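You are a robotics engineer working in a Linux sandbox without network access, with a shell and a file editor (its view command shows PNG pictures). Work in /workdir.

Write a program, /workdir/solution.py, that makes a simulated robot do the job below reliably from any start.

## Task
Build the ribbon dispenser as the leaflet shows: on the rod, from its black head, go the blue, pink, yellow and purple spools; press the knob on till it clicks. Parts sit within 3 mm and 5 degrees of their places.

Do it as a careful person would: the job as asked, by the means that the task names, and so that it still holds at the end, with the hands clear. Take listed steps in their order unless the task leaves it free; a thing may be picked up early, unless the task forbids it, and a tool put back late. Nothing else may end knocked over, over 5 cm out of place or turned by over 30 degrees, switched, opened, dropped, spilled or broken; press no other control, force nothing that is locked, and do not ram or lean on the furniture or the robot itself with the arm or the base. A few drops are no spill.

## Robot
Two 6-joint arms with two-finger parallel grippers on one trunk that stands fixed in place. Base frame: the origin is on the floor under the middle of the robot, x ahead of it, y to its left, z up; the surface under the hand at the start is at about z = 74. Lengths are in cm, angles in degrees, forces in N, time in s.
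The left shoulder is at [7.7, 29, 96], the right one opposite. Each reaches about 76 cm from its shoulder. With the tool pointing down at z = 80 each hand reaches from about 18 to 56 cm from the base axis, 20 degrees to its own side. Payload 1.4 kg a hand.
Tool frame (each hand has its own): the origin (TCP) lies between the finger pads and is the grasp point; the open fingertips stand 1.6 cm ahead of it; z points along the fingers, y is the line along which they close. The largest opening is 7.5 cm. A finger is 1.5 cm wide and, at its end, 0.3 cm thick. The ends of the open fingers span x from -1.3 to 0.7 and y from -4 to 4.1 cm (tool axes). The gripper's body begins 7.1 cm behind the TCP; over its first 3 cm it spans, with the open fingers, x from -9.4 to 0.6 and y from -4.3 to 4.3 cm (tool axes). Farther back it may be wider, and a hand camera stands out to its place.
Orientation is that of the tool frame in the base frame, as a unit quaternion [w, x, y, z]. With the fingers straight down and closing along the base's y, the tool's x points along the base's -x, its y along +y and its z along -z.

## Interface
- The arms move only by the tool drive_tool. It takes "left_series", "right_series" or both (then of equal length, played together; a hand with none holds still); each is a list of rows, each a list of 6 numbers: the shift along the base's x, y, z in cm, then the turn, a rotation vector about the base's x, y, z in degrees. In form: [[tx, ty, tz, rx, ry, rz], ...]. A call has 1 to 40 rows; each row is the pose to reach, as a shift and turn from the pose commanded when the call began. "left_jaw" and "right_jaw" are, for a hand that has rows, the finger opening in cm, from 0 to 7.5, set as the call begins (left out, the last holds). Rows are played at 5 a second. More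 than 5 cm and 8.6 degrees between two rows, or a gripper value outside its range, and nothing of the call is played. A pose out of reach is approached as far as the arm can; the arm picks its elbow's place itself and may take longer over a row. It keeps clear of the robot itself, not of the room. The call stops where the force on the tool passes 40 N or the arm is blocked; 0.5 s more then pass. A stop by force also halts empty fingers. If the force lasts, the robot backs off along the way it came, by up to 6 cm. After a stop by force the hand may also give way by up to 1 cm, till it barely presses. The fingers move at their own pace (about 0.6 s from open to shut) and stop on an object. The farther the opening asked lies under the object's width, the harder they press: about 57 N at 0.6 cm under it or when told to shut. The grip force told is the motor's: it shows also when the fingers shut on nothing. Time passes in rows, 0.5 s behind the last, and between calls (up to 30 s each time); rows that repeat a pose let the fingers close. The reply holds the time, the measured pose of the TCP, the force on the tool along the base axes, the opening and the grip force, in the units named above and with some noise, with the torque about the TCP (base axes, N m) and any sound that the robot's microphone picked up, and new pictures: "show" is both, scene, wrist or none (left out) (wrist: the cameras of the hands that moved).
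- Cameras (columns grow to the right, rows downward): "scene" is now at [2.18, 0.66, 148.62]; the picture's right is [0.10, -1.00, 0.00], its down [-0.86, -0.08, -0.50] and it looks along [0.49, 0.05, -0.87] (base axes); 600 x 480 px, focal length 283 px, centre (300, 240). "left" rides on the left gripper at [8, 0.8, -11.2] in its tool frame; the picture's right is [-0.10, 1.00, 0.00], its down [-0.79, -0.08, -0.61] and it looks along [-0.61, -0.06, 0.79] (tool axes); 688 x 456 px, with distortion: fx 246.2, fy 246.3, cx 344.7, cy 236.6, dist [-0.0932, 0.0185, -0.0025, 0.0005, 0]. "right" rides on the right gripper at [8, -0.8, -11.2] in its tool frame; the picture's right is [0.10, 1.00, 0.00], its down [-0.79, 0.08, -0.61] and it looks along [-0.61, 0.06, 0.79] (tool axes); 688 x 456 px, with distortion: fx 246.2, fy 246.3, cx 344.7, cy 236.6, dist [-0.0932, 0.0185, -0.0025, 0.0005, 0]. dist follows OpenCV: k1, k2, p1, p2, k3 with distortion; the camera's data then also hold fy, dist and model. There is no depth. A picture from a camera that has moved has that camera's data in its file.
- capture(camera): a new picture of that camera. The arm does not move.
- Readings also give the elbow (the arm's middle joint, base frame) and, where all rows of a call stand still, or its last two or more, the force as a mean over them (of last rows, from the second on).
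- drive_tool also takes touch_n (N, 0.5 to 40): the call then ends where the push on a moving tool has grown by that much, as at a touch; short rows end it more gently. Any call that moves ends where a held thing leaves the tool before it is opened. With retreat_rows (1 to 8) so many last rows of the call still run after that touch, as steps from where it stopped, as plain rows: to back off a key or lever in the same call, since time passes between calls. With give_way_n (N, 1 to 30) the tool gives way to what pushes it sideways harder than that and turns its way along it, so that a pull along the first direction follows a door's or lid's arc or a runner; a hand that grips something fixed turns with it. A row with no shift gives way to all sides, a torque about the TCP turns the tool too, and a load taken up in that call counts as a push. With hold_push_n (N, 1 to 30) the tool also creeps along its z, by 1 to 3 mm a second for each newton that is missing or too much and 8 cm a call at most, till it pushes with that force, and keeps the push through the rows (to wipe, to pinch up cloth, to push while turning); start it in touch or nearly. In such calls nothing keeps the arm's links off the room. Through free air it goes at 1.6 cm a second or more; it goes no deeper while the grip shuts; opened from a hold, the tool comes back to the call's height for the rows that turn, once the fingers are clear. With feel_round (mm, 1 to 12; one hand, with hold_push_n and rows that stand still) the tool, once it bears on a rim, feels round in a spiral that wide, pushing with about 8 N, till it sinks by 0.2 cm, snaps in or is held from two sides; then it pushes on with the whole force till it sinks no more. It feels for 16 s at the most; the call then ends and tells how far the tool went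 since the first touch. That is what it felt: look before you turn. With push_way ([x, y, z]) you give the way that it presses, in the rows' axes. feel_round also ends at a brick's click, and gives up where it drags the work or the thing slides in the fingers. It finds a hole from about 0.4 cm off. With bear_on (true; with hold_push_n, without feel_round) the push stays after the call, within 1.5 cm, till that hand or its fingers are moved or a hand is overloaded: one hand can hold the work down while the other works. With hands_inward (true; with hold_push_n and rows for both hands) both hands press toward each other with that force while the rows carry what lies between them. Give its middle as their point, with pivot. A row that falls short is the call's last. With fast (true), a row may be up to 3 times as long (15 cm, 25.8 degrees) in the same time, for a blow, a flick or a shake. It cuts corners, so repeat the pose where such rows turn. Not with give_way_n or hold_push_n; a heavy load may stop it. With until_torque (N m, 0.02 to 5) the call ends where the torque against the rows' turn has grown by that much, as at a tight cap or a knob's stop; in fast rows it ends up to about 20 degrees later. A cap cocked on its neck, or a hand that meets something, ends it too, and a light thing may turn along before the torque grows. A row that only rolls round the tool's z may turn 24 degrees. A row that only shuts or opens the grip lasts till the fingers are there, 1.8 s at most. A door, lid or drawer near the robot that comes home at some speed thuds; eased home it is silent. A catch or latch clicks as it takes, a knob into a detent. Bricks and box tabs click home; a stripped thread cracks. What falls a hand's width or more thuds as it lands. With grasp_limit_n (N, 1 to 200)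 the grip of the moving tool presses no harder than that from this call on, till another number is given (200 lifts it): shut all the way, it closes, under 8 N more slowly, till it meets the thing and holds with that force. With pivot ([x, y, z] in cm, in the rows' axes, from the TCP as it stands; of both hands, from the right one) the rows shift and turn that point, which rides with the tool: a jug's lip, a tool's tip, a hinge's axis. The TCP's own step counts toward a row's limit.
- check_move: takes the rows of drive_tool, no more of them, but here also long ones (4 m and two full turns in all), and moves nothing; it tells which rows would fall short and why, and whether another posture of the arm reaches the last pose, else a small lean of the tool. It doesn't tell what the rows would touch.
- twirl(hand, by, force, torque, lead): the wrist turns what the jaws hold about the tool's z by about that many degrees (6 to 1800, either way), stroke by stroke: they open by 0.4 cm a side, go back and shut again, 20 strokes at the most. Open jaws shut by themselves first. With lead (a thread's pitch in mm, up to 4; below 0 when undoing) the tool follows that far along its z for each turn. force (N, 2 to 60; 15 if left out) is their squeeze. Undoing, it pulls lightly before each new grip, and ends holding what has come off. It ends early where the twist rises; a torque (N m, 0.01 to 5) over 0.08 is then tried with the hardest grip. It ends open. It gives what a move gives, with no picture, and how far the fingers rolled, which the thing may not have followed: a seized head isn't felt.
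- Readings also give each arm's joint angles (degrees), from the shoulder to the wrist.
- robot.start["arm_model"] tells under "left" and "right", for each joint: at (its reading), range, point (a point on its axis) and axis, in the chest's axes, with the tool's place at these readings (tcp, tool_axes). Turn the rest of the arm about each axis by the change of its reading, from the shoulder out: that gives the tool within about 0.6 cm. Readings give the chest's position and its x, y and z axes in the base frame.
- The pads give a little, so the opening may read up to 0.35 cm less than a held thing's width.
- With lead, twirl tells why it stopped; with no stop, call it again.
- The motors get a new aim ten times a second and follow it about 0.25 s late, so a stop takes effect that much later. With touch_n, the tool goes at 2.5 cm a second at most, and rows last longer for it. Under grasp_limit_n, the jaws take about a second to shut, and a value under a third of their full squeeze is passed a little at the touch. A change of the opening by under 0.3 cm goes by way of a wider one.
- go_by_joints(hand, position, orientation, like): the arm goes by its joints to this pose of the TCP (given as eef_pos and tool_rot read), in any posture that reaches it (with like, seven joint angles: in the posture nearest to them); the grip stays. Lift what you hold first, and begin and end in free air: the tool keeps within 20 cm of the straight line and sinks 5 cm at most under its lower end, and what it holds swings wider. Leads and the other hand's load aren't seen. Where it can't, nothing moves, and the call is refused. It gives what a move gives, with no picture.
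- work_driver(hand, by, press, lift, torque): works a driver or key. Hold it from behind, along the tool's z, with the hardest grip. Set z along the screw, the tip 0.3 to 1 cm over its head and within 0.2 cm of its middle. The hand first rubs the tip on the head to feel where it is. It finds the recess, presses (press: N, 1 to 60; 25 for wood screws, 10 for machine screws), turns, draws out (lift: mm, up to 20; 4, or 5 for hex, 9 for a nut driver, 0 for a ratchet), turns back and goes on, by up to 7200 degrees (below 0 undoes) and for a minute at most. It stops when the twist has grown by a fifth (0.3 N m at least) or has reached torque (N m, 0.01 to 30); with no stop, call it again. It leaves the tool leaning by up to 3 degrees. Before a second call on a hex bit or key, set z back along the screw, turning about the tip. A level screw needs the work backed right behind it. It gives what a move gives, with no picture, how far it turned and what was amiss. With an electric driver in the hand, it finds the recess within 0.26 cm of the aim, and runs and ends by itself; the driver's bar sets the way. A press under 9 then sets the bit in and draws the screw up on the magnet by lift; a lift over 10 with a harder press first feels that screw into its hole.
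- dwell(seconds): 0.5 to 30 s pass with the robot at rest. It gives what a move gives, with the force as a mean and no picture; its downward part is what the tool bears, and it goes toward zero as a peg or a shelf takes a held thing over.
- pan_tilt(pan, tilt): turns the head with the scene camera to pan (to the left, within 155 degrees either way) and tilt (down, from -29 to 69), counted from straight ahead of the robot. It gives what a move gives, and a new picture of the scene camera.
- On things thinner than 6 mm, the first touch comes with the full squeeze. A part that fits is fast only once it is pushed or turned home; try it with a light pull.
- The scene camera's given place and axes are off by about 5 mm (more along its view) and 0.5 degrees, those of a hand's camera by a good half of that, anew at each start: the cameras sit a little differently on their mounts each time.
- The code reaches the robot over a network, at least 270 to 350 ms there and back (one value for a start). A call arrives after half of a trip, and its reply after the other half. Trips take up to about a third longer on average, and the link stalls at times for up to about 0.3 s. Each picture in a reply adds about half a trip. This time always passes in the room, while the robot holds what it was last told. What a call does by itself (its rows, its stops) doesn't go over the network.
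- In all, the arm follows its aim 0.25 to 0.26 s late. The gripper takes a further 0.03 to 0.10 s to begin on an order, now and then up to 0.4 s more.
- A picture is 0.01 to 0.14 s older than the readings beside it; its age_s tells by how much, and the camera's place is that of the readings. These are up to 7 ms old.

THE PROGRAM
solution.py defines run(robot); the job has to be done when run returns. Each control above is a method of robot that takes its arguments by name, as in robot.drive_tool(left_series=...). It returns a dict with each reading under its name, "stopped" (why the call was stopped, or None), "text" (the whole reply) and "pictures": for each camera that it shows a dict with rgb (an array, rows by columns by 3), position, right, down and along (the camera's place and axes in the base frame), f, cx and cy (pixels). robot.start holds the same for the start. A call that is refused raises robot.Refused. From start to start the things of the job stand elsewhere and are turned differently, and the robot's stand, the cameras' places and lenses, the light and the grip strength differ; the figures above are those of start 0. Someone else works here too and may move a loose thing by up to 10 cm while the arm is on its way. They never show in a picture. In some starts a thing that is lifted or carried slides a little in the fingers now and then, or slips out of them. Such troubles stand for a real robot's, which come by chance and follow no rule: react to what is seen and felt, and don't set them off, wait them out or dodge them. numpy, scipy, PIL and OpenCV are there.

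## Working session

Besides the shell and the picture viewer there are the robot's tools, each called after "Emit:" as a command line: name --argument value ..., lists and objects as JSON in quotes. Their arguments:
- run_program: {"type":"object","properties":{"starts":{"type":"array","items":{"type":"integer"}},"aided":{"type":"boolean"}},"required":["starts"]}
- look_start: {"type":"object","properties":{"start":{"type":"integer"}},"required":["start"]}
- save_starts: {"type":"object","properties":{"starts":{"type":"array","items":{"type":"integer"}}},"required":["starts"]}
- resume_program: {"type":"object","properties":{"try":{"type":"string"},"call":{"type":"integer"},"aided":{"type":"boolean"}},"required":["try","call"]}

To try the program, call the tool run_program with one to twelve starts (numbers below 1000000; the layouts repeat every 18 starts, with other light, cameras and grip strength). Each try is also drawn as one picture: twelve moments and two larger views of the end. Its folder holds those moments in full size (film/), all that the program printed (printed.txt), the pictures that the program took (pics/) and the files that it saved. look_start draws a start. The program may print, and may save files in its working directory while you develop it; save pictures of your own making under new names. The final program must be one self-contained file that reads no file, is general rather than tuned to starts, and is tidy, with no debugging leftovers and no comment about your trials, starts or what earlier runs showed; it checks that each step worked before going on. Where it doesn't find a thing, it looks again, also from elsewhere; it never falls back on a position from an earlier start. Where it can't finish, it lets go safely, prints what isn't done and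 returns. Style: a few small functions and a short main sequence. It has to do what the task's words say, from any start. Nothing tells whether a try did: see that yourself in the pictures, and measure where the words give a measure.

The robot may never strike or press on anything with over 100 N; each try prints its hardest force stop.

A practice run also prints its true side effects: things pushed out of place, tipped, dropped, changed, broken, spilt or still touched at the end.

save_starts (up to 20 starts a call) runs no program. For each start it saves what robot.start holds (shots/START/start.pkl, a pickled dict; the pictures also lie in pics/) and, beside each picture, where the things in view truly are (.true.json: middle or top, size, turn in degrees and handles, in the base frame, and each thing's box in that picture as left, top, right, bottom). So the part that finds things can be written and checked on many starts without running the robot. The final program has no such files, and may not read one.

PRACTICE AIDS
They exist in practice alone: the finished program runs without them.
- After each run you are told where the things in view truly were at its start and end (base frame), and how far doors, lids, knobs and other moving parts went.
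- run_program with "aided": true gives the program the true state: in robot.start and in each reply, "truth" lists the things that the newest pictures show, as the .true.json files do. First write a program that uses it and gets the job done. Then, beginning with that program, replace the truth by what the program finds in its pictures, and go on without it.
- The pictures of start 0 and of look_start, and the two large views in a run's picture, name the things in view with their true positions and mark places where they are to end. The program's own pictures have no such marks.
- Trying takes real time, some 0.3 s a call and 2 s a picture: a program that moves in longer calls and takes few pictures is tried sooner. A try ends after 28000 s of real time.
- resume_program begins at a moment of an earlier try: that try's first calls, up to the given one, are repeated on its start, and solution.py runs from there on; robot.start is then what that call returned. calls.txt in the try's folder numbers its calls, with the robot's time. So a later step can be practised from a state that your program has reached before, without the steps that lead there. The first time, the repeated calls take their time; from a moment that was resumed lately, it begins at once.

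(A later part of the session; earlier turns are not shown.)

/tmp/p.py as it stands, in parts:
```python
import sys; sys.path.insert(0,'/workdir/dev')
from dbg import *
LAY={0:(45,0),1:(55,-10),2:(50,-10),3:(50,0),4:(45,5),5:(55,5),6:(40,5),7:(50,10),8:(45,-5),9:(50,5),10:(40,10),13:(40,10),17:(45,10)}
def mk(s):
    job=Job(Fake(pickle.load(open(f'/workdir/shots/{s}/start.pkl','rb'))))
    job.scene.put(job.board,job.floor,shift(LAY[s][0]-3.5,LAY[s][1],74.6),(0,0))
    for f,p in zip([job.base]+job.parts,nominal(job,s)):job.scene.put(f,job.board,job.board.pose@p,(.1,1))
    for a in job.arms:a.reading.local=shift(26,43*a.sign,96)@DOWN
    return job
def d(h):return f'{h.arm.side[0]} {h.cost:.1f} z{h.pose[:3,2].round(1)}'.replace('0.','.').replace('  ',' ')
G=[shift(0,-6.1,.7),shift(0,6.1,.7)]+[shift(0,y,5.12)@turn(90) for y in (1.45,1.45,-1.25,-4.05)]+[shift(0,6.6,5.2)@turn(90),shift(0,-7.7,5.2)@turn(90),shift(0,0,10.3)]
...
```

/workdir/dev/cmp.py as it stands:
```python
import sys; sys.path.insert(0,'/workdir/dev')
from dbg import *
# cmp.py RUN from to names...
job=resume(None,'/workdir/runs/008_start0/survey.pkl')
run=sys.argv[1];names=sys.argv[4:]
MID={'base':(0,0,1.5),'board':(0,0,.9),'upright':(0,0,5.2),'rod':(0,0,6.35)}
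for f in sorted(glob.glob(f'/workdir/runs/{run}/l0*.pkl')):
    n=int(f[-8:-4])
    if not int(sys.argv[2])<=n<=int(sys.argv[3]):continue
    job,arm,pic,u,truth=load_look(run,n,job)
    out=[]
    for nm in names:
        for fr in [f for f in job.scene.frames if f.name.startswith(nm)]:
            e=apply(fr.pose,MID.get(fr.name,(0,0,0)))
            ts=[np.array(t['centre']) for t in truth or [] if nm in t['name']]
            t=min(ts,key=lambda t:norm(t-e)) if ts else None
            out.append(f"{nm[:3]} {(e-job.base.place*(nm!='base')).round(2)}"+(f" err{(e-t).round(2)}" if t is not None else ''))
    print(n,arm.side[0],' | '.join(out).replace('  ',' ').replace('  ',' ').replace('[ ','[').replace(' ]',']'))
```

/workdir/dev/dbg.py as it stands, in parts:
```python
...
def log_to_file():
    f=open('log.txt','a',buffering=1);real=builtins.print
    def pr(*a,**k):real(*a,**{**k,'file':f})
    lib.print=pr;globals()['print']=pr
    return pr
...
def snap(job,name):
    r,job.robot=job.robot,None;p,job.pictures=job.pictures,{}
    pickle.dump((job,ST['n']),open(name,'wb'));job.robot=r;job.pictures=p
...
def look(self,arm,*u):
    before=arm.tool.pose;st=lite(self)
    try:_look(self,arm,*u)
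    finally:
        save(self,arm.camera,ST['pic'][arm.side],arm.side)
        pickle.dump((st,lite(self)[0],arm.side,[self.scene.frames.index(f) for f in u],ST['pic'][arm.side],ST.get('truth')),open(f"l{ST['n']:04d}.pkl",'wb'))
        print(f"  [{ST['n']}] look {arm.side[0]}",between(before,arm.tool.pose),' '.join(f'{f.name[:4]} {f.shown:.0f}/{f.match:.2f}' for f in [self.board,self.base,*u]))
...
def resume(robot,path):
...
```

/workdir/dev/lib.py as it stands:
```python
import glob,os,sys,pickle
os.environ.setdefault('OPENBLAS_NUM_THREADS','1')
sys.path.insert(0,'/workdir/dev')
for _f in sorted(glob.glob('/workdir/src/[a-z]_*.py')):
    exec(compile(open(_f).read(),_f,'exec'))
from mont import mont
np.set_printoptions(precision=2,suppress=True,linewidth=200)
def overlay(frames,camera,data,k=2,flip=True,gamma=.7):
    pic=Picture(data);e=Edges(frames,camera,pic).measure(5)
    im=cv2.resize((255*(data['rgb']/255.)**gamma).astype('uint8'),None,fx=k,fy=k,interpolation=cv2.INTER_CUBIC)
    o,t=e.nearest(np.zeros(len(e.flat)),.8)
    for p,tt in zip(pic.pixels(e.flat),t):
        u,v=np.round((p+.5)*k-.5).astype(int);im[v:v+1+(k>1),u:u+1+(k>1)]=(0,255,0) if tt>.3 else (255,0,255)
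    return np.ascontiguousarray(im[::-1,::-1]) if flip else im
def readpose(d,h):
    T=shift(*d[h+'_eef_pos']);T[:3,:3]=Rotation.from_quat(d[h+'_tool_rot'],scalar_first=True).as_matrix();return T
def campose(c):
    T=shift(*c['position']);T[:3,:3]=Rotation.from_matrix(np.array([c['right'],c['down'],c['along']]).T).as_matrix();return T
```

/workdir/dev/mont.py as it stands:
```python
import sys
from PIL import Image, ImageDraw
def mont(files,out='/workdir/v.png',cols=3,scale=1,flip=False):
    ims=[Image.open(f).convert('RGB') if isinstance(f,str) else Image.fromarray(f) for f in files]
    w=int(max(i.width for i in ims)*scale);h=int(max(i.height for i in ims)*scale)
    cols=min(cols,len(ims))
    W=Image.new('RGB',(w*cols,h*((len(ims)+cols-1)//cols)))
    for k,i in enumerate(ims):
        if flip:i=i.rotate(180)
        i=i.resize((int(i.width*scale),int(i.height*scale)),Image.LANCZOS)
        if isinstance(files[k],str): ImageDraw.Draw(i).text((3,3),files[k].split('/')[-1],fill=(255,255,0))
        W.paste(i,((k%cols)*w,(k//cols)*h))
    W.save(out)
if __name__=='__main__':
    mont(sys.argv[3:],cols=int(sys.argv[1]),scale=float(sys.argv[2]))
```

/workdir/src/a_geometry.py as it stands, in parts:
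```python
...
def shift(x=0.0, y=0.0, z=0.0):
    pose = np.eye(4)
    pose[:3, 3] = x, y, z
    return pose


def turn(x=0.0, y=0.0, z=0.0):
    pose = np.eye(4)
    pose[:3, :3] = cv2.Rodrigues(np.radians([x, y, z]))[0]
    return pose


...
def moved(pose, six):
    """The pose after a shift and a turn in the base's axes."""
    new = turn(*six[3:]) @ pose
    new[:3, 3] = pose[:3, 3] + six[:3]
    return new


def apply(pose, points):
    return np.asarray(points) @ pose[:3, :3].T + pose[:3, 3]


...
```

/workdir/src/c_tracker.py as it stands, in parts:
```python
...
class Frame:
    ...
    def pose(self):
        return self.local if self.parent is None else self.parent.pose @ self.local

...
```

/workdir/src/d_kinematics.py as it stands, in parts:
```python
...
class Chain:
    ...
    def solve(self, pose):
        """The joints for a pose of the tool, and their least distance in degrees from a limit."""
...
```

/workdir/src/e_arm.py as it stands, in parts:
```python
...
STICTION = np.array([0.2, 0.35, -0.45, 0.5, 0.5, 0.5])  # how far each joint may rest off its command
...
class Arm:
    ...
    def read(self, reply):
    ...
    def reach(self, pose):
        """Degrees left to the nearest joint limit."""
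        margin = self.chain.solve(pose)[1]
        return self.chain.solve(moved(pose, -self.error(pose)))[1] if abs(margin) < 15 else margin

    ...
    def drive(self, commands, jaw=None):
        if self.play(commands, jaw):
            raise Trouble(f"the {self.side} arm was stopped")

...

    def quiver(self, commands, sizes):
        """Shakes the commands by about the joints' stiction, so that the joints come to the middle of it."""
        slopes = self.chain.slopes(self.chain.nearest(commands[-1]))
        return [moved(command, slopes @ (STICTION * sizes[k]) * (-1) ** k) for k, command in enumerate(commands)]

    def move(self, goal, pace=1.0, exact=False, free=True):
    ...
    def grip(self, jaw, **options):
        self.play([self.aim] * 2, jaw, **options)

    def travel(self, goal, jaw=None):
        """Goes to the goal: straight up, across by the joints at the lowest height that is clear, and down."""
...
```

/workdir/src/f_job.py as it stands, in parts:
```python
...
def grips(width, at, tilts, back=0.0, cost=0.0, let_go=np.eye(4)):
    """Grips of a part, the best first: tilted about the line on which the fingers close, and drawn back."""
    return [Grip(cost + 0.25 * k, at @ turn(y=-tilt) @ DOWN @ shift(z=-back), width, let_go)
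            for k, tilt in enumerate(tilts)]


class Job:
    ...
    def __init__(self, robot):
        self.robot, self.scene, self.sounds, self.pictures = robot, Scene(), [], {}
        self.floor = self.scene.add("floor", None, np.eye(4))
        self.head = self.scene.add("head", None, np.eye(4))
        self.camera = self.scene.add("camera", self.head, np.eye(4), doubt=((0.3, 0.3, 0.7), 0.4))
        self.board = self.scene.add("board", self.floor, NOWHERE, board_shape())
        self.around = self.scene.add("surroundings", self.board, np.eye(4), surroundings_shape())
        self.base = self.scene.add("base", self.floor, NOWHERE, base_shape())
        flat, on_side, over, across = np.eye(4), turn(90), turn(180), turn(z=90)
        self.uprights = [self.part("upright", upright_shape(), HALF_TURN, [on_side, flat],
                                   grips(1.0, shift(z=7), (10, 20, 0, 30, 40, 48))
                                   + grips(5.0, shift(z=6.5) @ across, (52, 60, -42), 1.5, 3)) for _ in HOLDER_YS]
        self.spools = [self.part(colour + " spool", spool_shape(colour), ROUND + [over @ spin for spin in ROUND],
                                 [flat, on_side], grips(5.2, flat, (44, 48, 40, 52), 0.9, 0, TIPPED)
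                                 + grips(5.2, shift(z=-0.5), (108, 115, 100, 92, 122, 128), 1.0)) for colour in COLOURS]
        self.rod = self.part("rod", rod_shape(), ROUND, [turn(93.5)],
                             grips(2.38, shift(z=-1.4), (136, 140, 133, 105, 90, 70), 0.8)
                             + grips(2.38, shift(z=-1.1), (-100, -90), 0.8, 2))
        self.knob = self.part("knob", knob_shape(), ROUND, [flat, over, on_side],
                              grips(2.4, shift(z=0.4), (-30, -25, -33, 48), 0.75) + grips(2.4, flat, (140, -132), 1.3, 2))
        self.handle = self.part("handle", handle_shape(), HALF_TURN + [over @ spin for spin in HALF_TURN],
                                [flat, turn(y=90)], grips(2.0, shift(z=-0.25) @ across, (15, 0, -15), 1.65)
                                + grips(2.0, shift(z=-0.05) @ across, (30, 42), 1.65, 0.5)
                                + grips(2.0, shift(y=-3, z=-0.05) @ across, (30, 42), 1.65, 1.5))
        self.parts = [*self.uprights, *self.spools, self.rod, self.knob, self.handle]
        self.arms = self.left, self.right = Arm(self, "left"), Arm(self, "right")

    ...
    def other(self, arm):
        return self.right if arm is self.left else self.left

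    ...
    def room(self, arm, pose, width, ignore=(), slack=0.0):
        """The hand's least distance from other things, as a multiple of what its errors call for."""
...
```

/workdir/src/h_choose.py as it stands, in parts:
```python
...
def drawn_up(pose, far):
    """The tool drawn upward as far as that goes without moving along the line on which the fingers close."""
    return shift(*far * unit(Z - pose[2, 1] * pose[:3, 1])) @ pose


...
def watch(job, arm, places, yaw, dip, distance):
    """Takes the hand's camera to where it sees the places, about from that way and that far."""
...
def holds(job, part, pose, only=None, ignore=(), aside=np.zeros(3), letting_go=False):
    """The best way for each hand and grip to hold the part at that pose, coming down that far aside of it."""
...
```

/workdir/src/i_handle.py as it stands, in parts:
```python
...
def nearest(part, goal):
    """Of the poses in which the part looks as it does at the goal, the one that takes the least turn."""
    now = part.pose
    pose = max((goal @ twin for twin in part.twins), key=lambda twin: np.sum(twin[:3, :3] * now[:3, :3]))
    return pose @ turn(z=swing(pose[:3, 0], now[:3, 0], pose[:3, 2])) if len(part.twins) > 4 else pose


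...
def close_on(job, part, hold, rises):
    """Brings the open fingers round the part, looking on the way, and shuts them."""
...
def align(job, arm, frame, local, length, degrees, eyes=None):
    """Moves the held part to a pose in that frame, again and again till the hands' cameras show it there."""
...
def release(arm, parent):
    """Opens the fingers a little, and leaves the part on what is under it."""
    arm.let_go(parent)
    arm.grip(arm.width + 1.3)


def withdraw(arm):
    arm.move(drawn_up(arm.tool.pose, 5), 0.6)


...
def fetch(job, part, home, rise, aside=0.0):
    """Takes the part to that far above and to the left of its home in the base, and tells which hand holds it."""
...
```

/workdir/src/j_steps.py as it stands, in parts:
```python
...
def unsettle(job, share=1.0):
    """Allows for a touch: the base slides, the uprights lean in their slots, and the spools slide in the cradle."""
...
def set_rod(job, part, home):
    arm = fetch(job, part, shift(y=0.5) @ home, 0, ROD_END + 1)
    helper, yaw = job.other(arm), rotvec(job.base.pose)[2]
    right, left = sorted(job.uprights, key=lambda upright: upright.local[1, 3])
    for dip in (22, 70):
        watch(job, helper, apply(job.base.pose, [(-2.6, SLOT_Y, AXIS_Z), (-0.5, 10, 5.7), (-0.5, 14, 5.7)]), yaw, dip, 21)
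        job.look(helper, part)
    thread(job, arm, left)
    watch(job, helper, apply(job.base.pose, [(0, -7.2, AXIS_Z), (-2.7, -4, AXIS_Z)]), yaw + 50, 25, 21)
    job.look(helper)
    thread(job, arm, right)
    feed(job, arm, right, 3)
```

View /workdir/runs/017_start0/o0230_right.jpg

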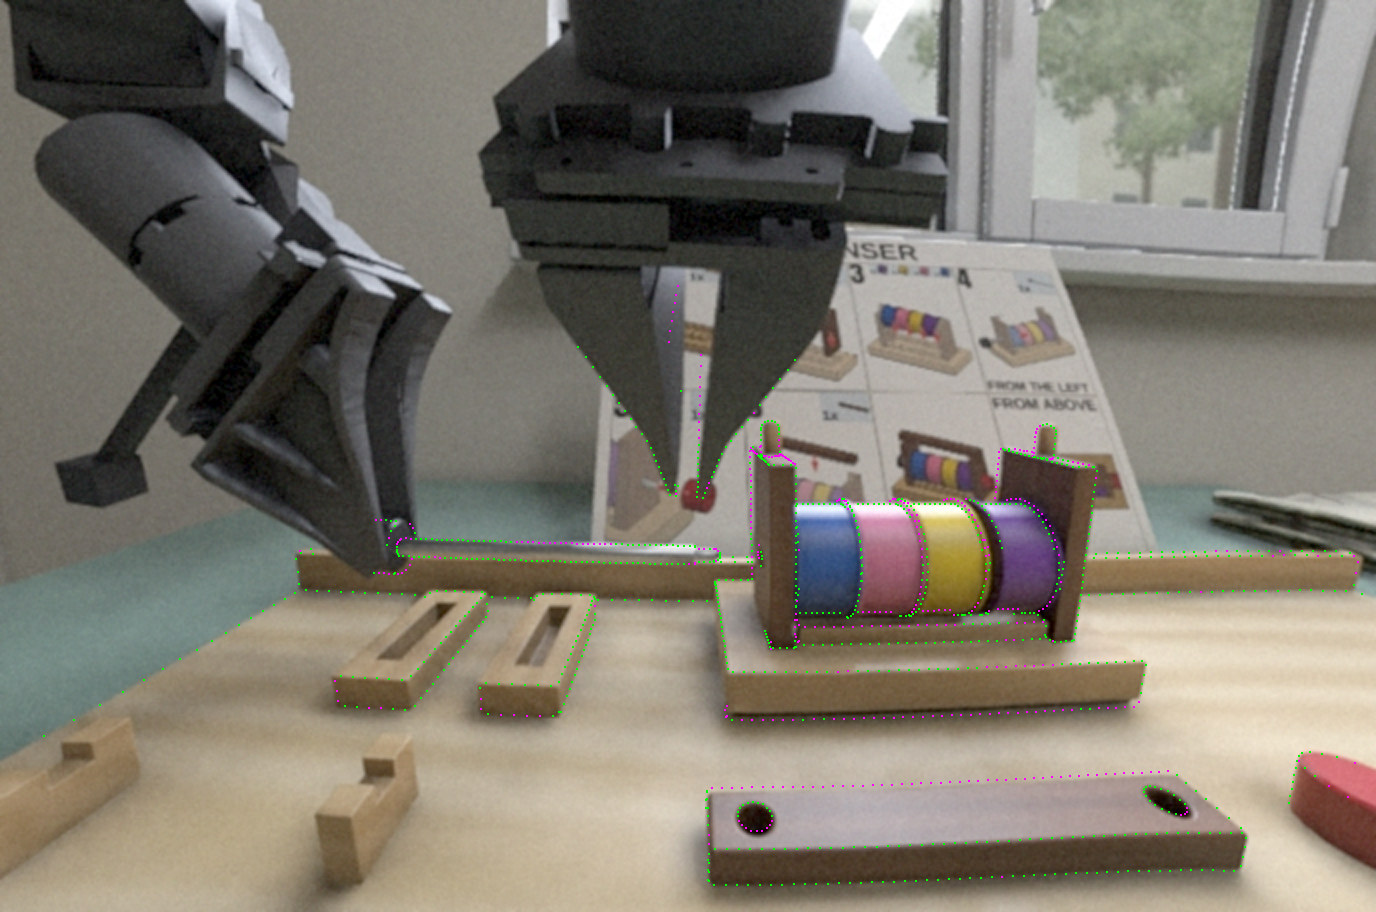

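View /workdir/runs/017_start0/o0227_left.jpg

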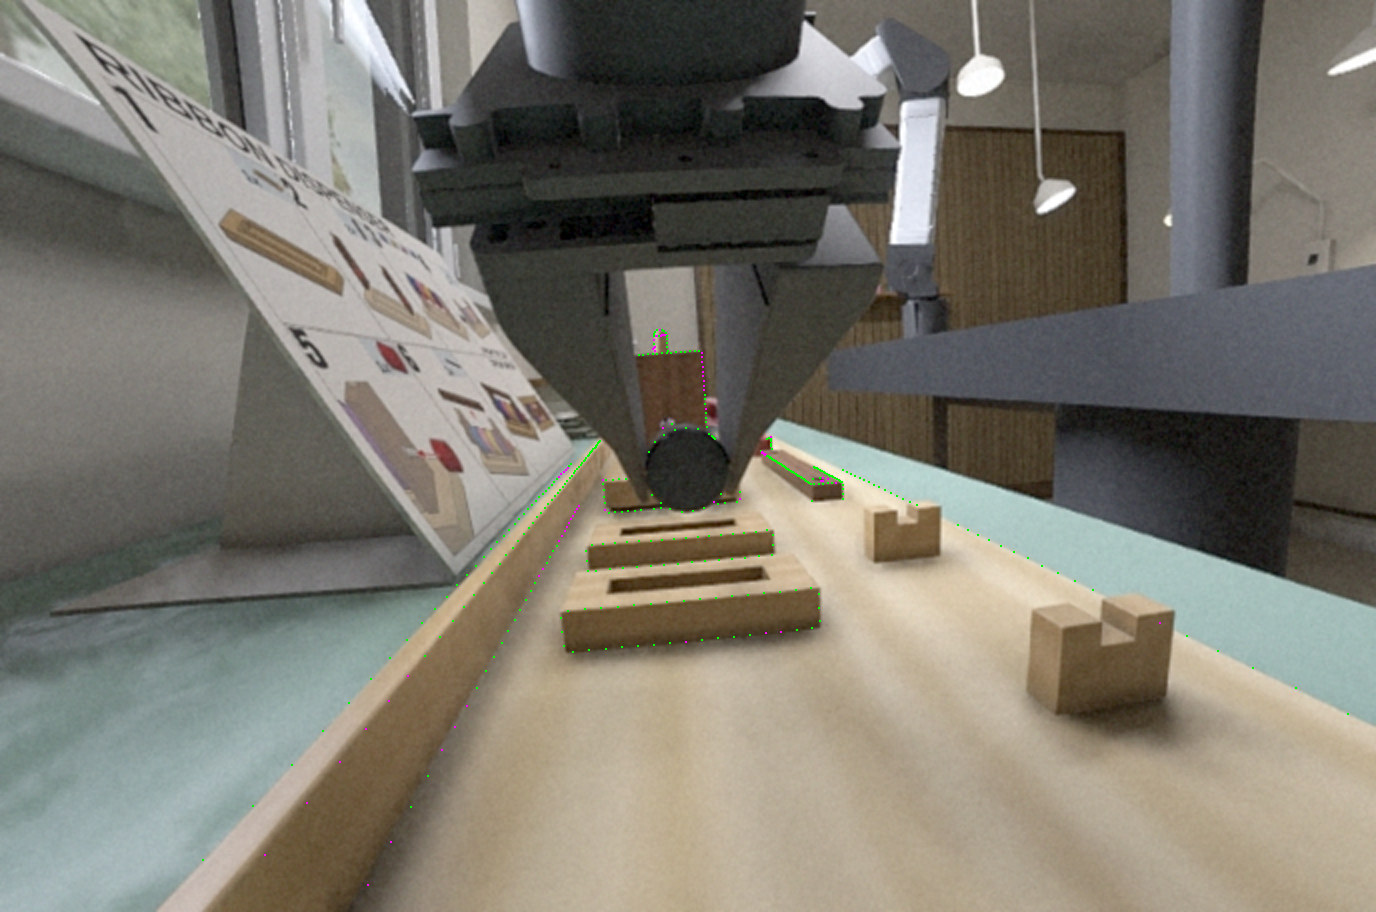

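```bash
cd /workdir && cp /tmp/p.py dev/p.py && cat > /tmp/w.py <<'E'
import sys; sys.path.insert(0,'/workdir/dev')
from p import *
import lib
def fake_travel(self,goal,jaw=None):
    self.reading.local=goal;self.tool.local=np.eye(4)
    if jaw is not None:
        self.width=jaw
        for f,s in zip(self.fingers,(1,-1)):f.local=shift(y=s*jaw/2)
Arm.travel=fake_travel
for s in map(int,sys.argv[1:]):
    job=mk(s);print('--',s)
    for f,g in zip(job.parts[:6],G):job.scene.put(f,job.base,job.base.pose@g,(0,0))
    job.spools[0].local=shift(y=2.7)@job.spools[0].local
    f=job.rod;g=job.base.pose@G[6]
    st,en=holds(job,f,f.pose),holds(job,f,shift(y=.5)@g,ignore=job.spools,aside=15.5*Y)
    both=sorted((st[k].cost+en[k].cost,k[1],d(st[k]),d(en[k]),k) for k in st if k in en)
    print([b[:4] for b in both[:2]]);print(' starts',[(k[1],round(h.cost,1)) for k,h in st.items() if k[0] is job.left],'ends',[(k[1],round(h.cost,1)) for k,h in en.items() if k[0] is job.left])
    e=en[both[0][4]] if both else min(en.values(),key=lambda h:h.cost)
    job.left.travel(shift(y=15.5)@e.pose,2.3);job.scene.put(f,job.left.tool,shift(y=16)@g,(0,0))
    pl=apply(job.base.pose,[(-0.5, 10, 5.7), (-0.5, 14, 5.7)])
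    for yaw,dip,dist in ((0,22,21),(0,55,21),(60,58,24)):
        try:
            watch(job,job.right,pl,yaw,dip,dist);c=job.right.camera.place-apply(job.base.pose,(0,8,5.2));print('  ',yaw,dip,c.round(0),'elev %.0f'%np.degrees(np.arctan2(c[2],-c[0])))
        except Trouble as t:print('  ',yaw,dip,t)
E
python /tmp/w.py 0 1 5 7 10 8 2>&1 | grep -v '^watch' | sed 's/np.float64//g'
```

```text
-- 0
[((2.3993238941370194), 0, 'l 1.5 z[-.2 -.7 -.7]', 'l .9 z[-. -.7 -.7]'), ((3.15797224440889), 2, 'l 1.6 z[-.1 -.7 -.7]', 'l 1.6 z[-. -.7 -.7]')]
 starts [(0, (1.5)), (1, (2.7)), (2, (1.6)), (3, (0.8)), (4, (1.0)), (5, (3.1)), (6, (2.5)), (7, (2.4))] ends [(0, (0.9)), (1, (1.3)), (2, (1.6)), (6, (2.9)), (7, (3.8))]
   0 22 [-20.   4.   8.] elev 23
   0 55 [-15.   0.  15.] elev 44
   60 58 [ -9. -10.  18.] elev 64
-- 1
[((1.2925109559615375), 0, 'l .0 z[-. -.7 -.7]', 'l 1.3 z[ .1 -.7 -.7]'), ((1.8450598002961336), 1, 'l .3 z[-. -.8 -.6]', 'l 1.6 z[-. -.8 -.6]')]
 starts [(0, (0.0)), (1, (0.3)), (2, (0.5)), (3, (0.8)), (4, (1.0)), (5, (3.1)), (6, (2.5)), (7, (2.4))] ends [(0, (1.3)), (1, (1.6)), (2, (2.0)), (6, (5.1)), (7, (6.2))]
   0 22 [-20.   4.   8.] elev 23
   0 55 [-16.   4.  15.] elev 43
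   60 58 [ -9. -10.  18.] elev 64
-- 5
[((4.302647729706782), 2, 'l 2.4 z[-.1 -.7 -.7]', 'l 1.9 z[ .1 -.7 -.7]'), ((5.093069710769807), 6, 'l 2.5 z[-. -.2 -1. ]', 'l 2.6 z[-. -.2 -1. ]')]
 starts [(2, (2.4)), (3, (0.8)), (4, (1.0)), (5, (3.1)), (6, (2.5)), (7, (2.4))] ends [(0, (1.3)), (1, (1.8)), (2, (1.9)), (6, (2.6)), (7, (3.0))]
   0 22 [-21.   4.   4.] elev 11
   0 55 [-24. -10.  26.] elev 47
   60 58 the right hand has no place to look from
-- 7
[((4.779583291960311), 6, 'l 2.5 z[-. -.2 -1. ]', 'l 2.3 z[-. -.2 -1. ]'), ((4.84961403637085), 7, 'l 2.4 z[-. . -1.]', 'l 2.4 z[-. . -1.]')]
 starts [(3, (1.1)), (4, (1.1)), (5, (3.1)), (6, (2.5)), (7, (2.4))] ends [(0, (1.7)), (1, (3.2)), (2, (2.1)), (6, (2.3)), (7, (2.4))]
   0 22 [-19.  -1.   8.] elev 23
   0 55 [-20. -15.  26.] elev 53
   60 58 the right hand has no place to look from
-- 10
[((4.781330568272066), 6, 'l 2.5 z[-. -.2 -1. ]', 'l 2.3 z[-. -.2 -1. ]'), ((4.886470846735412), 7, 'l 2.4 z[-. . -1.]', 'l 2.5 z[-. . -1.]')]
 starts [(3, (2.0)), (4, (1.2)), (5, (3.1)), (6, (2.5)), (7, (2.4))] ends [(0, (2.8)), (2, (2.8)), (6, (2.3)), (7, (2.5))]
   0 22 [-19.  -1.   8.] elev 23
   0 55 [-13.  -8.  17.] elev 53
   60 58 [-10. -12.  20.] elev 64
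-- 8
[((1.0471752896202542), 0, 'l .2 z[-. -.7 -.7]', 'l .9 z[-. -.7 -.7]'), ((1.894414776195799), 1, 'l .6 z[-. -.8 -.6]', 'l 1.3 z[-. -.8 -.6]')]
 starts [(0, (0.2)), (1, (0.6)), (2, (0.6)), (3, (0.8)), (4, (1.0)), (5, (3.1)), (6, (2.5)), (7, (2.4))] ends [(0, (0.9)), (1, (1.3)), (2, (1.6)), (6, (4.8)), (7, (5.9))]
   0 22 [-20.   4.   8.] elev 23
   0 55 [-16.   4.  15.] elev 43
   60 58 [ -9. -10.  18.] elev 64
```

```bash
cd /workdir && cat > /tmp/w2.py <<'E'
import sys; sys.path.insert(0,'/workdir/dev')
from p import *
for s in map(int,sys.argv[1:]):
    job=mk(s);print('--',s,LAY[s])
    if s==0:print(job.left.chain.range.T)
    for f,g in zip(job.parts[:6],G):job.scene.put(f,job.base,job.base.pose@g,(0,0))
    for tilt in (-100,-108,-115,-125,136):
        gr=grips(2.38,shift(z=-1.1),(tilt,),.8)[0]
        out=[]
        for pose in (job.rod.pose,job.base.pose@shift(y=16)@G[6],job.base.pose@shift(y=.1)@G[6]):
            T=[pose@t@gr.tool for t in job.rod.twins];T=[t for t in T if t[2,2]<-.3 and abs(t[2,1])<.3]
            t=max(T,key=lambda t:min(job.left.reach(t),15)-10*abs(t[2,1]))
            out.append(f'm{job.left.reach(t):.0f} r{job.room(job.left,t,3.9,(job.rod,)):.1f} y{t[2,1]:.2f}')
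        print(tilt,out,job.left.chain.solve(t)[0].round(0))
E
python /tmp/w2.py 0 1 2 5 7 10 8 2>&1 | sed 's/np.float64//g'
```

```text
-- 0 (45, 0)
[[-148.  -88.    2.  -88.    2. -118.]
 [ 173.  118.  175.   88.  178.  118.]]
-100 ['m42 r4.0 y0.00', 'm29 r4.0 y0.00', 'm6 r1.9 y0.00'] [ 21.  41.  92.  43.  81. 111.]
-108 ['m47 r3.1 y0.00', 'm32 r4.0 y0.00', 'm8 r1.6 y0.00'] [ 18.  40.  96.  38.  73. 109.]
-115 ['m51 r1.8 y0.00', 'm35 r4.0 y0.00', 'm10 r1.5 y0.00'] [ 16.  41.  99.  33.  66. 107.]
-125 ['m47 r1.6 y0.00', 'm38 r4.0 y0.00', 'm12 r1.2 y0.00'] [ 12.  43. 102.  27.  56. 105.]
136 ['m6 r2.4 y-0.26', 'm20 r4.0 y-0.00', 'm42 r0.4 y-0.00'] [ 18.  38. 101.  23.  47. -65.]
-- 1 (55, -10)
-100 ['m24 r4.0 y0.00', 'm16 r4.0 y-0.13', 'm-1 r1.6 y-0.13'] [ 28.  68.  41.  59.  85. 118.]
-108 ['m27 r3.1 y0.00', 'm19 r4.0 y-0.13', 'm0 r1.6 y0.00'] [ 25.  77.  25.  70.  74. 116.]
-115 ['m30 r1.8 y0.00', 'm21 r4.0 y-0.13', 'm2 r1.5 y0.00'] [ 23.  71.  41.  58.  67. 115.]
-125 ['m34 r1.6 y0.00', 'm21 r4.0 y-0.13', 'm2 r1.2 y0.00'] [ 21.  68.  53.  46.  58. 115.]
136 ['m27 r3.9 y-0.00', 'm22 r4.0 y0.13', 'm14 r0.4 y0.13'] [ 26.  59.  64.  27.  53. -57.]
-- 2 (50, -10)
-100 ['m24 r4.0 y0.00', 'm15 r4.0 y0.00', 'm-3 r1.9 y0.00'] [ 29.  61.  54.  60.  81. 120.]
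-108 ['m27 r3.1 y0.00', 'm18 r4.0 y0.00', 'm-1 r1.6 y0.00'] [ 27.  58.  64.  50.  74. 118.]
-115 ['m31 r1.8 y0.00', 'm20 r4.0 y0.00', 'm-1 r1.5 y0.00'] [ 25.  56.  70.  42.  68. 118.]
-125 ['m35 r1.6 y0.00', 'm23 r4.0 y0.00', 'm-0 r1.2 y0.00'] [ 23.  56.  77.  32.  58. 117.]
136 ['m27 r3.9 y-0.00', 'm29 r4.0 y-0.00', 'm20 r0.4 y-0.00'] [ 27.  53.  74.  27.  50. -53.]
-- 5 (55, 5)
-100 ['m33 r4.0 y0.00', 'm19 r4.0 y-0.13', 'm15 r1.6 y-0.13'] [ 12.  53.  71.  47.  82. 102.]
-108 ['m30 r3.1 y0.00', 'm17 r4.0 y-0.13', 'm17 r1.7 y-0.13'] [  9.  53.  74.  43.  73. 100.]
-115 ['m27 r1.8 y0.00', 'm15 r4.0 y-0.13', 'm19 r1.5 y-0.13'] [ 7. 54. 75. 40. 66. 98.]
-125 ['m22 r1.6 y0.00', 'm19 r4.0 y-0.26', 'm14 r1.2 y0.00'] [ 4. 62. 64. 51. 55. 95.]
136 ['m1 r3.5 y-0.13', 'm13 r4.0 y0.13', 'm14 r0.4 y-0.00'] [  9.  58.  63.  49.  45. -77.]
-- 7 (50, 10)
-100 ['m40 r4.0 y0.00', 'm21 r4.0 y0.00', 'm21 r1.9 y0.00'] [ 6. 47. 82. 51. 80. 96.]
-108 ['m36 r3.1 y0.00', 'm19 r4.0 y0.00', 'm23 r1.6 y0.00'] [ 3. 47. 83. 48. 72. 94.]
-115 ['m32 r1.8 y0.00', 'm17 r4.0 y0.00', 'm26 r1.5 y0.00'] [ 1. 49. 84. 47. 65. 91.]
-125 ['m24 r1.6 y0.00', 'm19 r4.0 y-0.13', 'm27 r1.2 y0.00'] [-2. 52. 84. 46. 55. 88.]
136 ['m-5 r2.4 y-0.26', 'm4 r4.0 y-0.00', 'm28 r0.4 y-0.00'] [  4.  47.  84.  45.  44. -85.]
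-- 10 (40, 10)
-100 ['m50 r4.0 y0.00', 'm44 r4.0 y0.00', 'm19 r1.9 y0.00'] [  8.  28. 114.  36.  80.  98.]
-108 ['m48 r3.1 y0.00', 'm41 r4.0 y0.00', 'm22 r1.6 y0.00'] [  4.  29. 116.  34.  72.  95.]
-115 ['m42 r1.8 y0.00', 'm38 r4.0 y0.00', 'm25 r1.5 y0.00'] [  1.  31. 116.  32.  65.  92.]
-125 ['m34 r1.6 y0.00', 'm32 r4.0 y0.00', 'm30 r1.2 y0.00'] [ -2.  35. 116.  30.  55.  87.]
136 ['m-12 r2.4 y-0.26', 'm3 r4.0 y-0.26', 'm34 r0.4 y-0.00'] [  5.  29. 117.  30.  44. -83.]
-- 8 (45, -5)
-100 ['m33 r4.0 y0.00', 'm21 r4.0 y0.00', 'm2 r1.5 y0.26'] [ 25.  58.  61.  70.  75. 115.]
-108 ['m37 r3.1 y0.00', 'm24 r4.0 y0.00', 'm2 r1.6 y0.00'] [ 24.  43.  91.  38.  74. 115.]
-115 ['m42 r1.8 y0.00', 'm27 r4.0 y0.00', 'm3 r1.5 y0.00'] [ 22.  43.  95.  32.  67. 114.]
-125 ['m48 r1.6 y0.00', 'm31 r4.0 y0.00', 'm4 r1.2 y0.00'] [ 19.  44. 100.  23.  57. 113.]
136 ['m13 r3.9 y-0.00', 'm31 r4.0 y-0.00', 'm39 r0.4 y-0.00'] [ 24.  40.  98.  19.  49. -57.]
```

```bash
cd /workdir && python - <<'E'
import re
p='src/f_job.py';s=open(p).read()
s=s.replace("""grips(2.38, shift(z=-1.4), (136, 140, 133, 105, 90, 70), 0.8)
                             + grips(2.38, shift(z=-1.1), (-100, -90), 0.8, 2))""","""grips(2.38, shift(z=-1.1), (-118, -105, -90), 0.7)
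                             + grips(2.38, shift(z=-1.4), (137, 141, 105, 90), 0.8, 0.5))""")
open(p,'w').write(s)
p='src/j_steps.py';s=open(p).read()
s=s.replace("""    for dip in (22, 70):
        watch(job, helper, apply(job.base.pose, [(-2.6, SLOT_Y, AXIS_Z), (-0.5, 10, 5.7), (-0.5, 14, 5.7)]), yaw, dip, 21)
""","""    shaft = apply(job.base.pose, [(-2.6, SLOT_Y, AXIS_Z), (-0.5, 10, 5.7), (-0.5, 14, 5.7)])
    for turned, dip in ((30, 58), (0, 22)):
        watch(job, helper, shaft, yaw + turned, dip, 21)
""")
open(p,'w').write(s)
E
grep -o '"name": "[^"]*"' -h shots/*/pics/*scene*.true.json 2>/dev/null | sort | uniq -c | sort -rn | head -30; ls shots/0 shots/0/pics
```

```text
     36 "name": "dispenser upright"
     18 "name": "yellow ribbon spool"
     18 "name": "steel spool rod"
     18 "name": "red rod knob"
     18 "name": "purple ribbon spool"
     18 "name": "pink ribbon spool"
     18 "name": "folded cream t-shirt"
     18 "name": "dispenser handle"
     18 "name": "blue ribbon spool"
     16 "name": "red napkin"
     15 "name": "ribbon project board"
     15 "name": "dispenser base"
      9 "name": "dispenser leaflet"
shots/0:
pics
start.pkl

shots/0/pics:
000_left.json
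000_left.png
000_left.true.json
000_right.json
000_right.png
000_right.true.json
000_scene.json
000_scene.png
000_scene.true.json
```

Emit:
resume_program --try "014_start0" --call 218 --aided true

```text
start 0: the program ran to its end; ended at 786 s after 51 calls; force stops 0; side effects: rd rod is still touched; picture: runs/018_start0/film.png
truly, at the start (base frame, cm): dispenser upright middle [45.0, 16.5, 80.0], turned -90.0 degrees; dispenser upright middle [45.0, 22.5, 80.0], turned -90.0 degrees; blue ribbon spool middle [46.0, -25.0, 75.9], turned -90.0 degrees; pink ribbon spool middle [37.5, -16.0, 75.9], turned -90.0 degrees; yellow ribbon spool middle [46.0, -16.0, 75.9], turned -90.0 degrees; purple ribbon spool middle [37.5, -25.0, 75.9], turned -90.0 degrees; steel spool rod middle [35.7, 23.1, 76.6], turned 0.0 degrees; dispenser handle middle [35.5, 2.0, 75.2], turned -90.0 degrees; red rod knob middle [35.5, -10.0, 75.5], turned -90.0 degrees; ribbon project board middle [41.5, 0.0, 75.5], turned -90.0 degrees; dispenser base middle [45.0, 0.0, 76.1], turned -90.0 degrees; dispenser leaflet middle [65.4, -4.3, 87.3], turned -89.0 degrees; red napkin middle [36.4, -49.5, 75.7], its own corners [[42.9, -39.8, 74.5], [38.7, -46.4, 74.0], [28.7, -59.0, 74.1], [40.9, -48.3, 77.8]], 28% lying open; folded cream t-shirt middle [57.3, -49.3, 77.1], turned -89.0 degrees; folded cream t-shirt middle [56.6, -48.8, 75.0], turned -91.0 degrees
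truly, at the end (base frame, cm): dispenser upright middle [45.0, -6.1, 80.6], turned -90.0 degrees; dispenser upright middle [45.1, 6.1, 80.6], turned -90.0 degrees; blue ribbon spool middle [45.0, 4.2, 79.7], turned 0.0 degrees; pink ribbon spool middle [45.0, 1.6, 79.7], turned 0.0 degrees; yellow ribbon spool middle [45.0, -1.0, 79.7], turned 180.0 degrees; purple ribbon spool middle [45.0, -4.2, 79.7], turned 0.0 degrees; steel spool rod middle [45.1, 0.3, 79.7], turned 4.0 degrees; dispenser handle middle [35.5, 2.0, 75.2], turned -90.0 degrees; red rod knob middle [35.5, -10.0, 75.5], turned -90.0 degrees; ribbon project board middle [41.5, 0.0, 75.5], turned -90.0 degrees; dispenser base middle [45.0, 0.0, 76.1], turned -90.0 degrees; dispenser leaflet middle [65.4, -4.3, 87.3], turned -89.0 degrees; red napkin middle [36.4, -49.5, 75.7], its own corners [[42.9, -39.8, 74.5], [38.7, -46.4, 74.0], [28.7, -59.0, 74.1], [40.9, -48.3, 77.8]], 28% lying open; folded cream t-shirt middle [56.6, -48.8, 75.0], turned -91.0 degrees; folded cream t-shirt middle [57.3, -49.3, 77.1], turned -89.0 degrees
```

```bash
cd /workdir && dev/lg 018_start0 | cut -c1-130 | tail -n +10; python dev/cmp.py 018_start0 226 270 rod | awk 'NR%2'
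```

```text
 [227] look l [-.1 .15 .05 -.2 -.53 -.18] boar 134/.70 base 0/.00 rod 110/.55
watch right 
 [229] r drive 48 t703 lag [-.09 -.07 .16 -.21 0 .26] w.63 [-1 0 0]
 [230] look r [-.19 .19 -.04 -.04 -1.03 -.17] boar 185/.78 base 74/.53 rod 149/.56
watch right 
 [231] r drive 10 t710 lag [-.02 -.14 -.18 -.48 .65 .21] w.63 [1 2 1]
 [232] look r [-.01 -.03 -.18 -.46 .13 -.06] boar 205/.74 base 203/.53 rod 157/.60
 [233] l drive 12 t714 lag [-.14 .13 -.2 .29 .03 .11] w2.27 [0 0 -1]
 [234] look r [.01 -.02 .04 .01 .02 -.07] boar 202/.74 base 204/.56 base 204/.56 upri 65/.39 upri 97/.60
 [235] look l [0 .04 -.01 .12 -.08 .14] boar 129/.62 base 0/.00 base 0/.00 upri 0/.00 upri 0/.00
feed -.5 [-.09 -.34 -.63] [-.45 0 -.16] [3.44 .01 -.01]
 [236] l drive 10 t718 lag [.04 .15 -.06 .45 .02 .22] w2.27 [-2 -1 -1]
 [237] look r [.01 -.01 .01 -.01 .04 .12] boar 204/.76 base 205/.55 base 205/.55 upri 66/.38 upri 93/.61
 [238] look l [-.03 -.05 .01 -.1 -.13 -.01] boar 133/.63 base 0/.00 base 0/.00 upri 0/.00 upri 0/.00
feed -.5 [.09 -.13 -.63] [-.49 0 -.11] [3.44 0 -.01]
 [239] l drive 10 t722 lag [-.04 .1 -.1 .49 -.02 -.07] w2.27 [0 0 -1]
 [240] look r [0 0 .01 .05 .12 .03] boar 203/.74 base 205/.56 base 205/.56 upri 65/.40 upri 93/.61
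 [241] look l [-.05 -.01 .01 -.03 .03 .01] boar 129/.63 base 0/.00 base 0/.00 upri 0/.00 upri 0/.00
feed -.5 [-.13 -.25 -.61] [-.33 0 -.02] [3.46 -.01 -.01]
 [242] l drive 13 t727 lag [-.04 .1 -.07 .32 -.04 .11] w2.27 [-1 0 0]
 [243] look r [.01 -.01 .01 .03 .01 .02] boar 208/.74 base 206/.54 base 206/.54 upri 66/.40 upri 93/.63
 [244] look l [.02 -.01 0 .02 -.15 0] boar 128/.64 base 0/.00 base 0/.00 upri 0/.00 upri 0/.00
feed .8 [.01 -.11 .68] [-.41 0 -.22] [3.46 0 -.01]
 [245] l drive 33 t736 lag [.01 .05 -.07 .53 -.09 -.02] w2.27 [-1 0 0]
 [246] l drive 10 t738 lag [-.07 .07 -.13 .13 .02 .13] w2.27 [1 0 0]
 [247] look r [-.01 .01 .01 -.04 0 -.02] boar 209/.71 base 209/.56 base 209/.56 upri 69/.43 upri 93/.62
 [248] look l [-.01 .01 -.03 .15 .17 -.11] boar 117/.63 base 24/.60 base 24/.60 upri 0/.00 upri 0/.00
feed 2.2 [-.01 -.11 2.01] [.19 0 -.05] [3.43 .01 -.01]
watch right 
 [249] r drive 23 t746 lag [-.01 -.06 .13 -.3 .03 -.44] w.63 [0 1 0]
 [250] look r [.06 .03 .25 .43 .2 -.12] boar 146/.73 base 180/.50
 [251] l drive 33 t754 lag [-.01 .13 -.06 .19 .01 .22] w2.27 [0 0 0]
 [252] look r [.01 -.04 .02 -.01 .12 .09] boar 145/.75 base 180/.51 base 180/.51 upri 73/.54 upri 94/.57
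 [253] look l [.09 .02 -.17 .42 .75 0] boar 114/.58 base 0/.00 base 0/.00 upri 69/.63 upri 0/.00
feed -.5 [.05 -.4 -.64] [-.64 0 -.12] [3.55 -.04 -.01]
 [254] l drive 10 t759 lag [.03 .17 -.05 .47 -.14 .21] w2.27 [0 0 0]
 [255] look r [.01 -.01 0 -.02 .07 -.01] boar 144/.73 base 179/.53 base 179/.53 upri 81/.58 upri 92/.62
 [256] look l [-.01 0 -.01 -.02 .08 -.04] boar 115/.59 base 0/.00 base 0/.00 upri 69/.61 upri 0/.00
feed -.5 [.04 -.22 -.68] [-.56 0 -.13] [3.54 -.05 -.01]
 [257] l drive 10 t763 lag [-.02 .11 -.04 .57 0 .12] w2.27 [0 -1 -1]
 [258] look r [.01 0 -.01 -.03 .03 .02] boar 144/.73 base 179/.51 base 179/.51 upri 79/.53 upri 91/.63
 [259] look l [.07 .1 .01 .06 -.09 .11] boar 117/.59 base 0/.00 base 0/.00 upri 67/.56 upri 0/.00
feed -.5 [.09 -.25 -.71] [-.76 .01 -.66] [3.54 -.04 -.01]
 [260] l drive 13 t768 lag [-.04 .13 -.12 .25 -.12 .03] w2.27 [0 0 -1]
 [261] look r [.01 -.03 0 .02 .04 .02] boar 144/.73 base 180/.50 base 180/.50 upri 73/.53 upri 91/.63
 [262] look l [-.04 .03 .01 -.34 -.12 .09] boar 112/.54 base 0/.00 base 0/.00 upri 82/.49 upri 0/.00
feed .8 [-.06 -.13 .62] [-.04 0 .48] [3.55 -.07 -.01]
 [263] l drive 33 t777 lag [-.1 .22 -.07 .8 .03 .09] w2.27 [0 0 0]
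 [264] l drive 10 t780 lag [0 .17 -.12 .48 -.13 .12] w2.27 [0 1 -1]
 [265] look r [.01 -.01 -.01 0 -.01 .01] boar 146/.71 base 181/.50 base 181/.50 upri 76/.55 upri 87/.58
 [266] look l [-.08 0 -.03 -.04 .05 -.14] boar 109/.54 base 0/.00 base 0/.00 upri 90/.53 upri 0/.00
feed 2.2 [.12 -.04 2.06] [.25 0 -.59] [3.56 -.06 -.01]
 [267] l drive 10 t784 lag [-.09 .02 -.06 .24 .07 -.08] w2.27 [0 0 -2]
 [268] look r [0 -.01 0 .02 0 .03] boar 146/.74 base 179/.51 base 179/.51 upri 78/.59 upri 83/.59
 [269] look l [.05 .09 -.03 -.02 -.14 .13] boar 111/.54 base 0/.00 base 0/.00 upri 90/.57 upri 0/.00
feed 3 [.07 -.19 2.18] [-.31 0 -.37] [3.55 -.05 -.01]
227 l rod [-0.08 16.71 4.92] err[0.36 0.15 -0.39]
232 r rod [-0.04 16.62 5.23] err[0.28 0.07 0.02]
235 l rod [-0.13 15.54 4.98] err[0.3 0.05 -0.03]
238 l rod [0.04 15.55 5.19] err[0.26 0.04 -0.02]
241 l rod [-0.16 15.52 5.06] err[0.28 -0. 0.05]
244 l rod [-0.02 14.2 5.2] err[0.23 -0.01 0.09]
248 l rod [-0.03 12.76 5.11] err[0.29 0.07 0.1]
252 r rod [0.05 3.21 5.16] err[0.25 0.04 0.14]
255 r rod [0.14 3.28 5.11] err[0.35 0. -0.1]
258 r rod [0.09 3.22 5.11] err[0.21 -0.06 -0.2]
261 r rod [0.12 1.94 5.07] err[0.33 0.06 -0.14]
265 r rod [0.2 0.55 5.17] err[0.41 0.08 -0.05]
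268 r rod [0.04 0.34 5.12] err[0.37 -0.03 0.01]
```

```bash
cd /workdir && tail -3 runs/018_start0/calls.txt | cut -c1-200; cat > solution.py <<'E'
import sys; sys.path.insert(0,'/workdir/dev')
from dbg import *
def run(robot):
    print=log_to_file()
    job=resume(robot,'/workdir/runs/018_start0/rod0.pkl')
    release(job.left,job.base);withdraw(job.left)
    part,home=job.knob,shift(0,-7.6,AXIS_Z)@turn(90)
    arm=fetch(job,part,home,0,-2.2);helper=job.other(arm)
    watch(job,helper,apply(job.base.pose,[(-2.6,-SLOT_Y,AXIS_Z),(-0.3,-7.5,5.3)]),-15,22,21)
    job.look(helper,part)
    align(job,arm,job.rod,shift(z=ROD_END+.9+.5),.1,1.5,[arm,helper])
    hs=holds(job,job.rod,job.rod.pose,[(helper,k) for k in range(len(job.rod.grips))])
    hold=min(hs.values(),key=lambda h:h.cost)
    helper.travel(drawn_up(hold.pose,5),jaw=hold.grip.width+1.6);close_on(job,job.rod,hold,[0])
    unsettle(job);job.look(arm,job.base,job.rod)
    snap(job,'k0.pkl')
E
```

```text
267 784.2 s drive_tool
268 784.5 s capture
269 785.3 s capture
```

Emit:
resume_program --try "018_start0" --call 269 --aided true

```text
start 0: the program crashed; ended at 787 s after 1 calls; force stops 0; side effects: none; picture: runs/019_start0/film.png
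truly, at the start (base frame, cm): dispenser upright middle [45.0, 16.5, 80.0], turned -90.0 degrees; dispenser upright middle [45.0, 22.5, 80.0], turned -90.0 degrees; blue ribbon spool middle [46.0, -25.0, 75.9], turned -90.0 degrees; pink ribbon spool middle [37.5, -16.0, 75.9], turned -90.0 degrees; yellow ribbon spool middle [46.0, -16.0, 75.9], turned -90.0 degrees; purple ribbon spool middle [37.5, -25.0, 75.9], turned -90.0 degrees; steel spool rod middle [35.7, 23.1, 76.6], turned 0.0 degrees; dispenser handle middle [35.5, 2.0, 75.2], turned -90.0 degrees; red rod knob middle [35.5, -10.0, 75.5], turned -90.0 degrees; ribbon project board middle [41.5, 0.0, 75.5], turned -90.0 degrees; dispenser base middle [45.0, 0.0, 76.1], turned -90.0 degrees; dispenser leaflet middle [65.4, -4.3, 87.3], turned -89.0 degrees; red napkin middle [36.4, -49.5, 75.7], its own corners [[42.9, -39.8, 74.5], [38.7, -46.4, 74.0], [28.7, -59.0, 74.1], [40.9, -48.3, 77.8]], 28% lying open; folded cream t-shirt middle [57.3, -49.3, 77.1], turned -89.0 degrees; folded cream t-shirt middle [56.6, -48.8, 75.0], turned -91.0 degrees
truly, at the end (base frame, cm): dispenser upright middle [45.0, -6.1, 80.6], turned -90.0 degrees; dispenser upright middle [45.0, 6.1, 80.6], turned -90.0 degrees; blue ribbon spool middle [45.0, 4.2, 79.7], turned 0.0 degrees; pink ribbon spool middle [45.0, 1.6, 79.7], turned 0.0 degrees; yellow ribbon spool middle [45.0, -1.0, 79.7], turned 180.0 degrees; purple ribbon spool middle [45.0, -4.2, 79.7], turned 0.0 degrees; steel spool rod middle [45.1, 0.3, 79.6], turned 0.0 degrees; dispenser handle middle [35.5, 2.0, 75.2], turned -90.0 degrees; red rod knob middle [35.5, -10.0, 75.5], turned -90.0 degrees; ribbon project board middle [41.5, 0.0, 75.5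], turned -90.0 degrees; dispenser base middle [45.0, 0.0, 76.1], turned -90.0 degrees; dispenser leaflet middle [65.4, -4.3, 87.3], turned -89.0 degrees; red napkin middle [36.4, -49.5, 75.7], its own corners [[42.9, -39.8, 74.5], [38.7, -46.4, 74.0], [28.7, -59.0, 74.1], [40.9, -48.3, 77.8]], 28% lying open; folded cream t-shirt middle [56.6, -48.8, 75.0], turned -91.0 degrees; folded cream t-shirt middle [57.3, -49.3, 77.1], turned -89.0 degrees
Traceback (most recent call last):
  File "solution.py", line 6, in run
    release(job.left,job.base);withdraw(job.left)
                               ~~~~~~~~^^^^^^^^^^
  File "/workdir/src/i_handle.py", line 79, in withdraw
    arm.move(drawn_up(arm.tool.pose, 5), 0.6)
    ~~~~~~~~^^^^^^^^^^^^^^^^^^^^^^^^^^^^^^^^^
  File "/workdir/src/e_arm.py", line 117, in move
    commands += self.quiver(commands[-1:] * 9, np.r_[np.linspace(1.7, 0.5, 8), 0] if exact else [0])
                ~~~~~~~~~~~^^^^^^^^^^^^^^^^^^^^^^^^^^^^^^^^^^^^^^^^^^^^^^^^^^^^^^^^^^^^^^^^^^^^^^^^^
  File "/workdir/src/e_arm.py", line 112, in quiver
    return [moved(command, slopes @ (STICTION * sizes[k]) * (-1) ** k) for k, command in enumerate(commands)]
                                                ~~~~~^^^
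IndexError: list index out of range
```

```bash
cd /workdir && python - <<'E'
p='src/e_arm.py';s=open(p).read()
s=s.replace('''    def quiver(self, commands, sizes):
        """Shakes the commands by about the joints' stiction, so that the joints come to the middle of it."""
        slopes = self.chain.slopes(self.chain.nearest(commands[-1]))
        return [moved(command, slopes @ (STICTION * sizes[k]) * (-1) ** k) for k, command in enumerate(commands)]
''','''    def quiver(self, command):
        """Shakes the command by about the joints' stiction, so that the joints come to the middle of it."""
        shake = self.chain.slopes(self.chain.nearest(command)) @ STICTION
        return [moved(command, shake * size * (-1) ** k) for k, size in enumerate(np.linspace(1.7, 0.5, 8))]
''').replace('''        commands += self.quiver(commands[-1:] * 9, np.r_[np.linspace(1.7, 0.5, 8), 0] if exact else [0])
        self.drive(commands)
''','''        self.drive(commands + (self.quiver(commands[-1]) if exact else []) + commands[-1:])
''')
open(p,'w').write(s)
E
```

```text
(no output)
```

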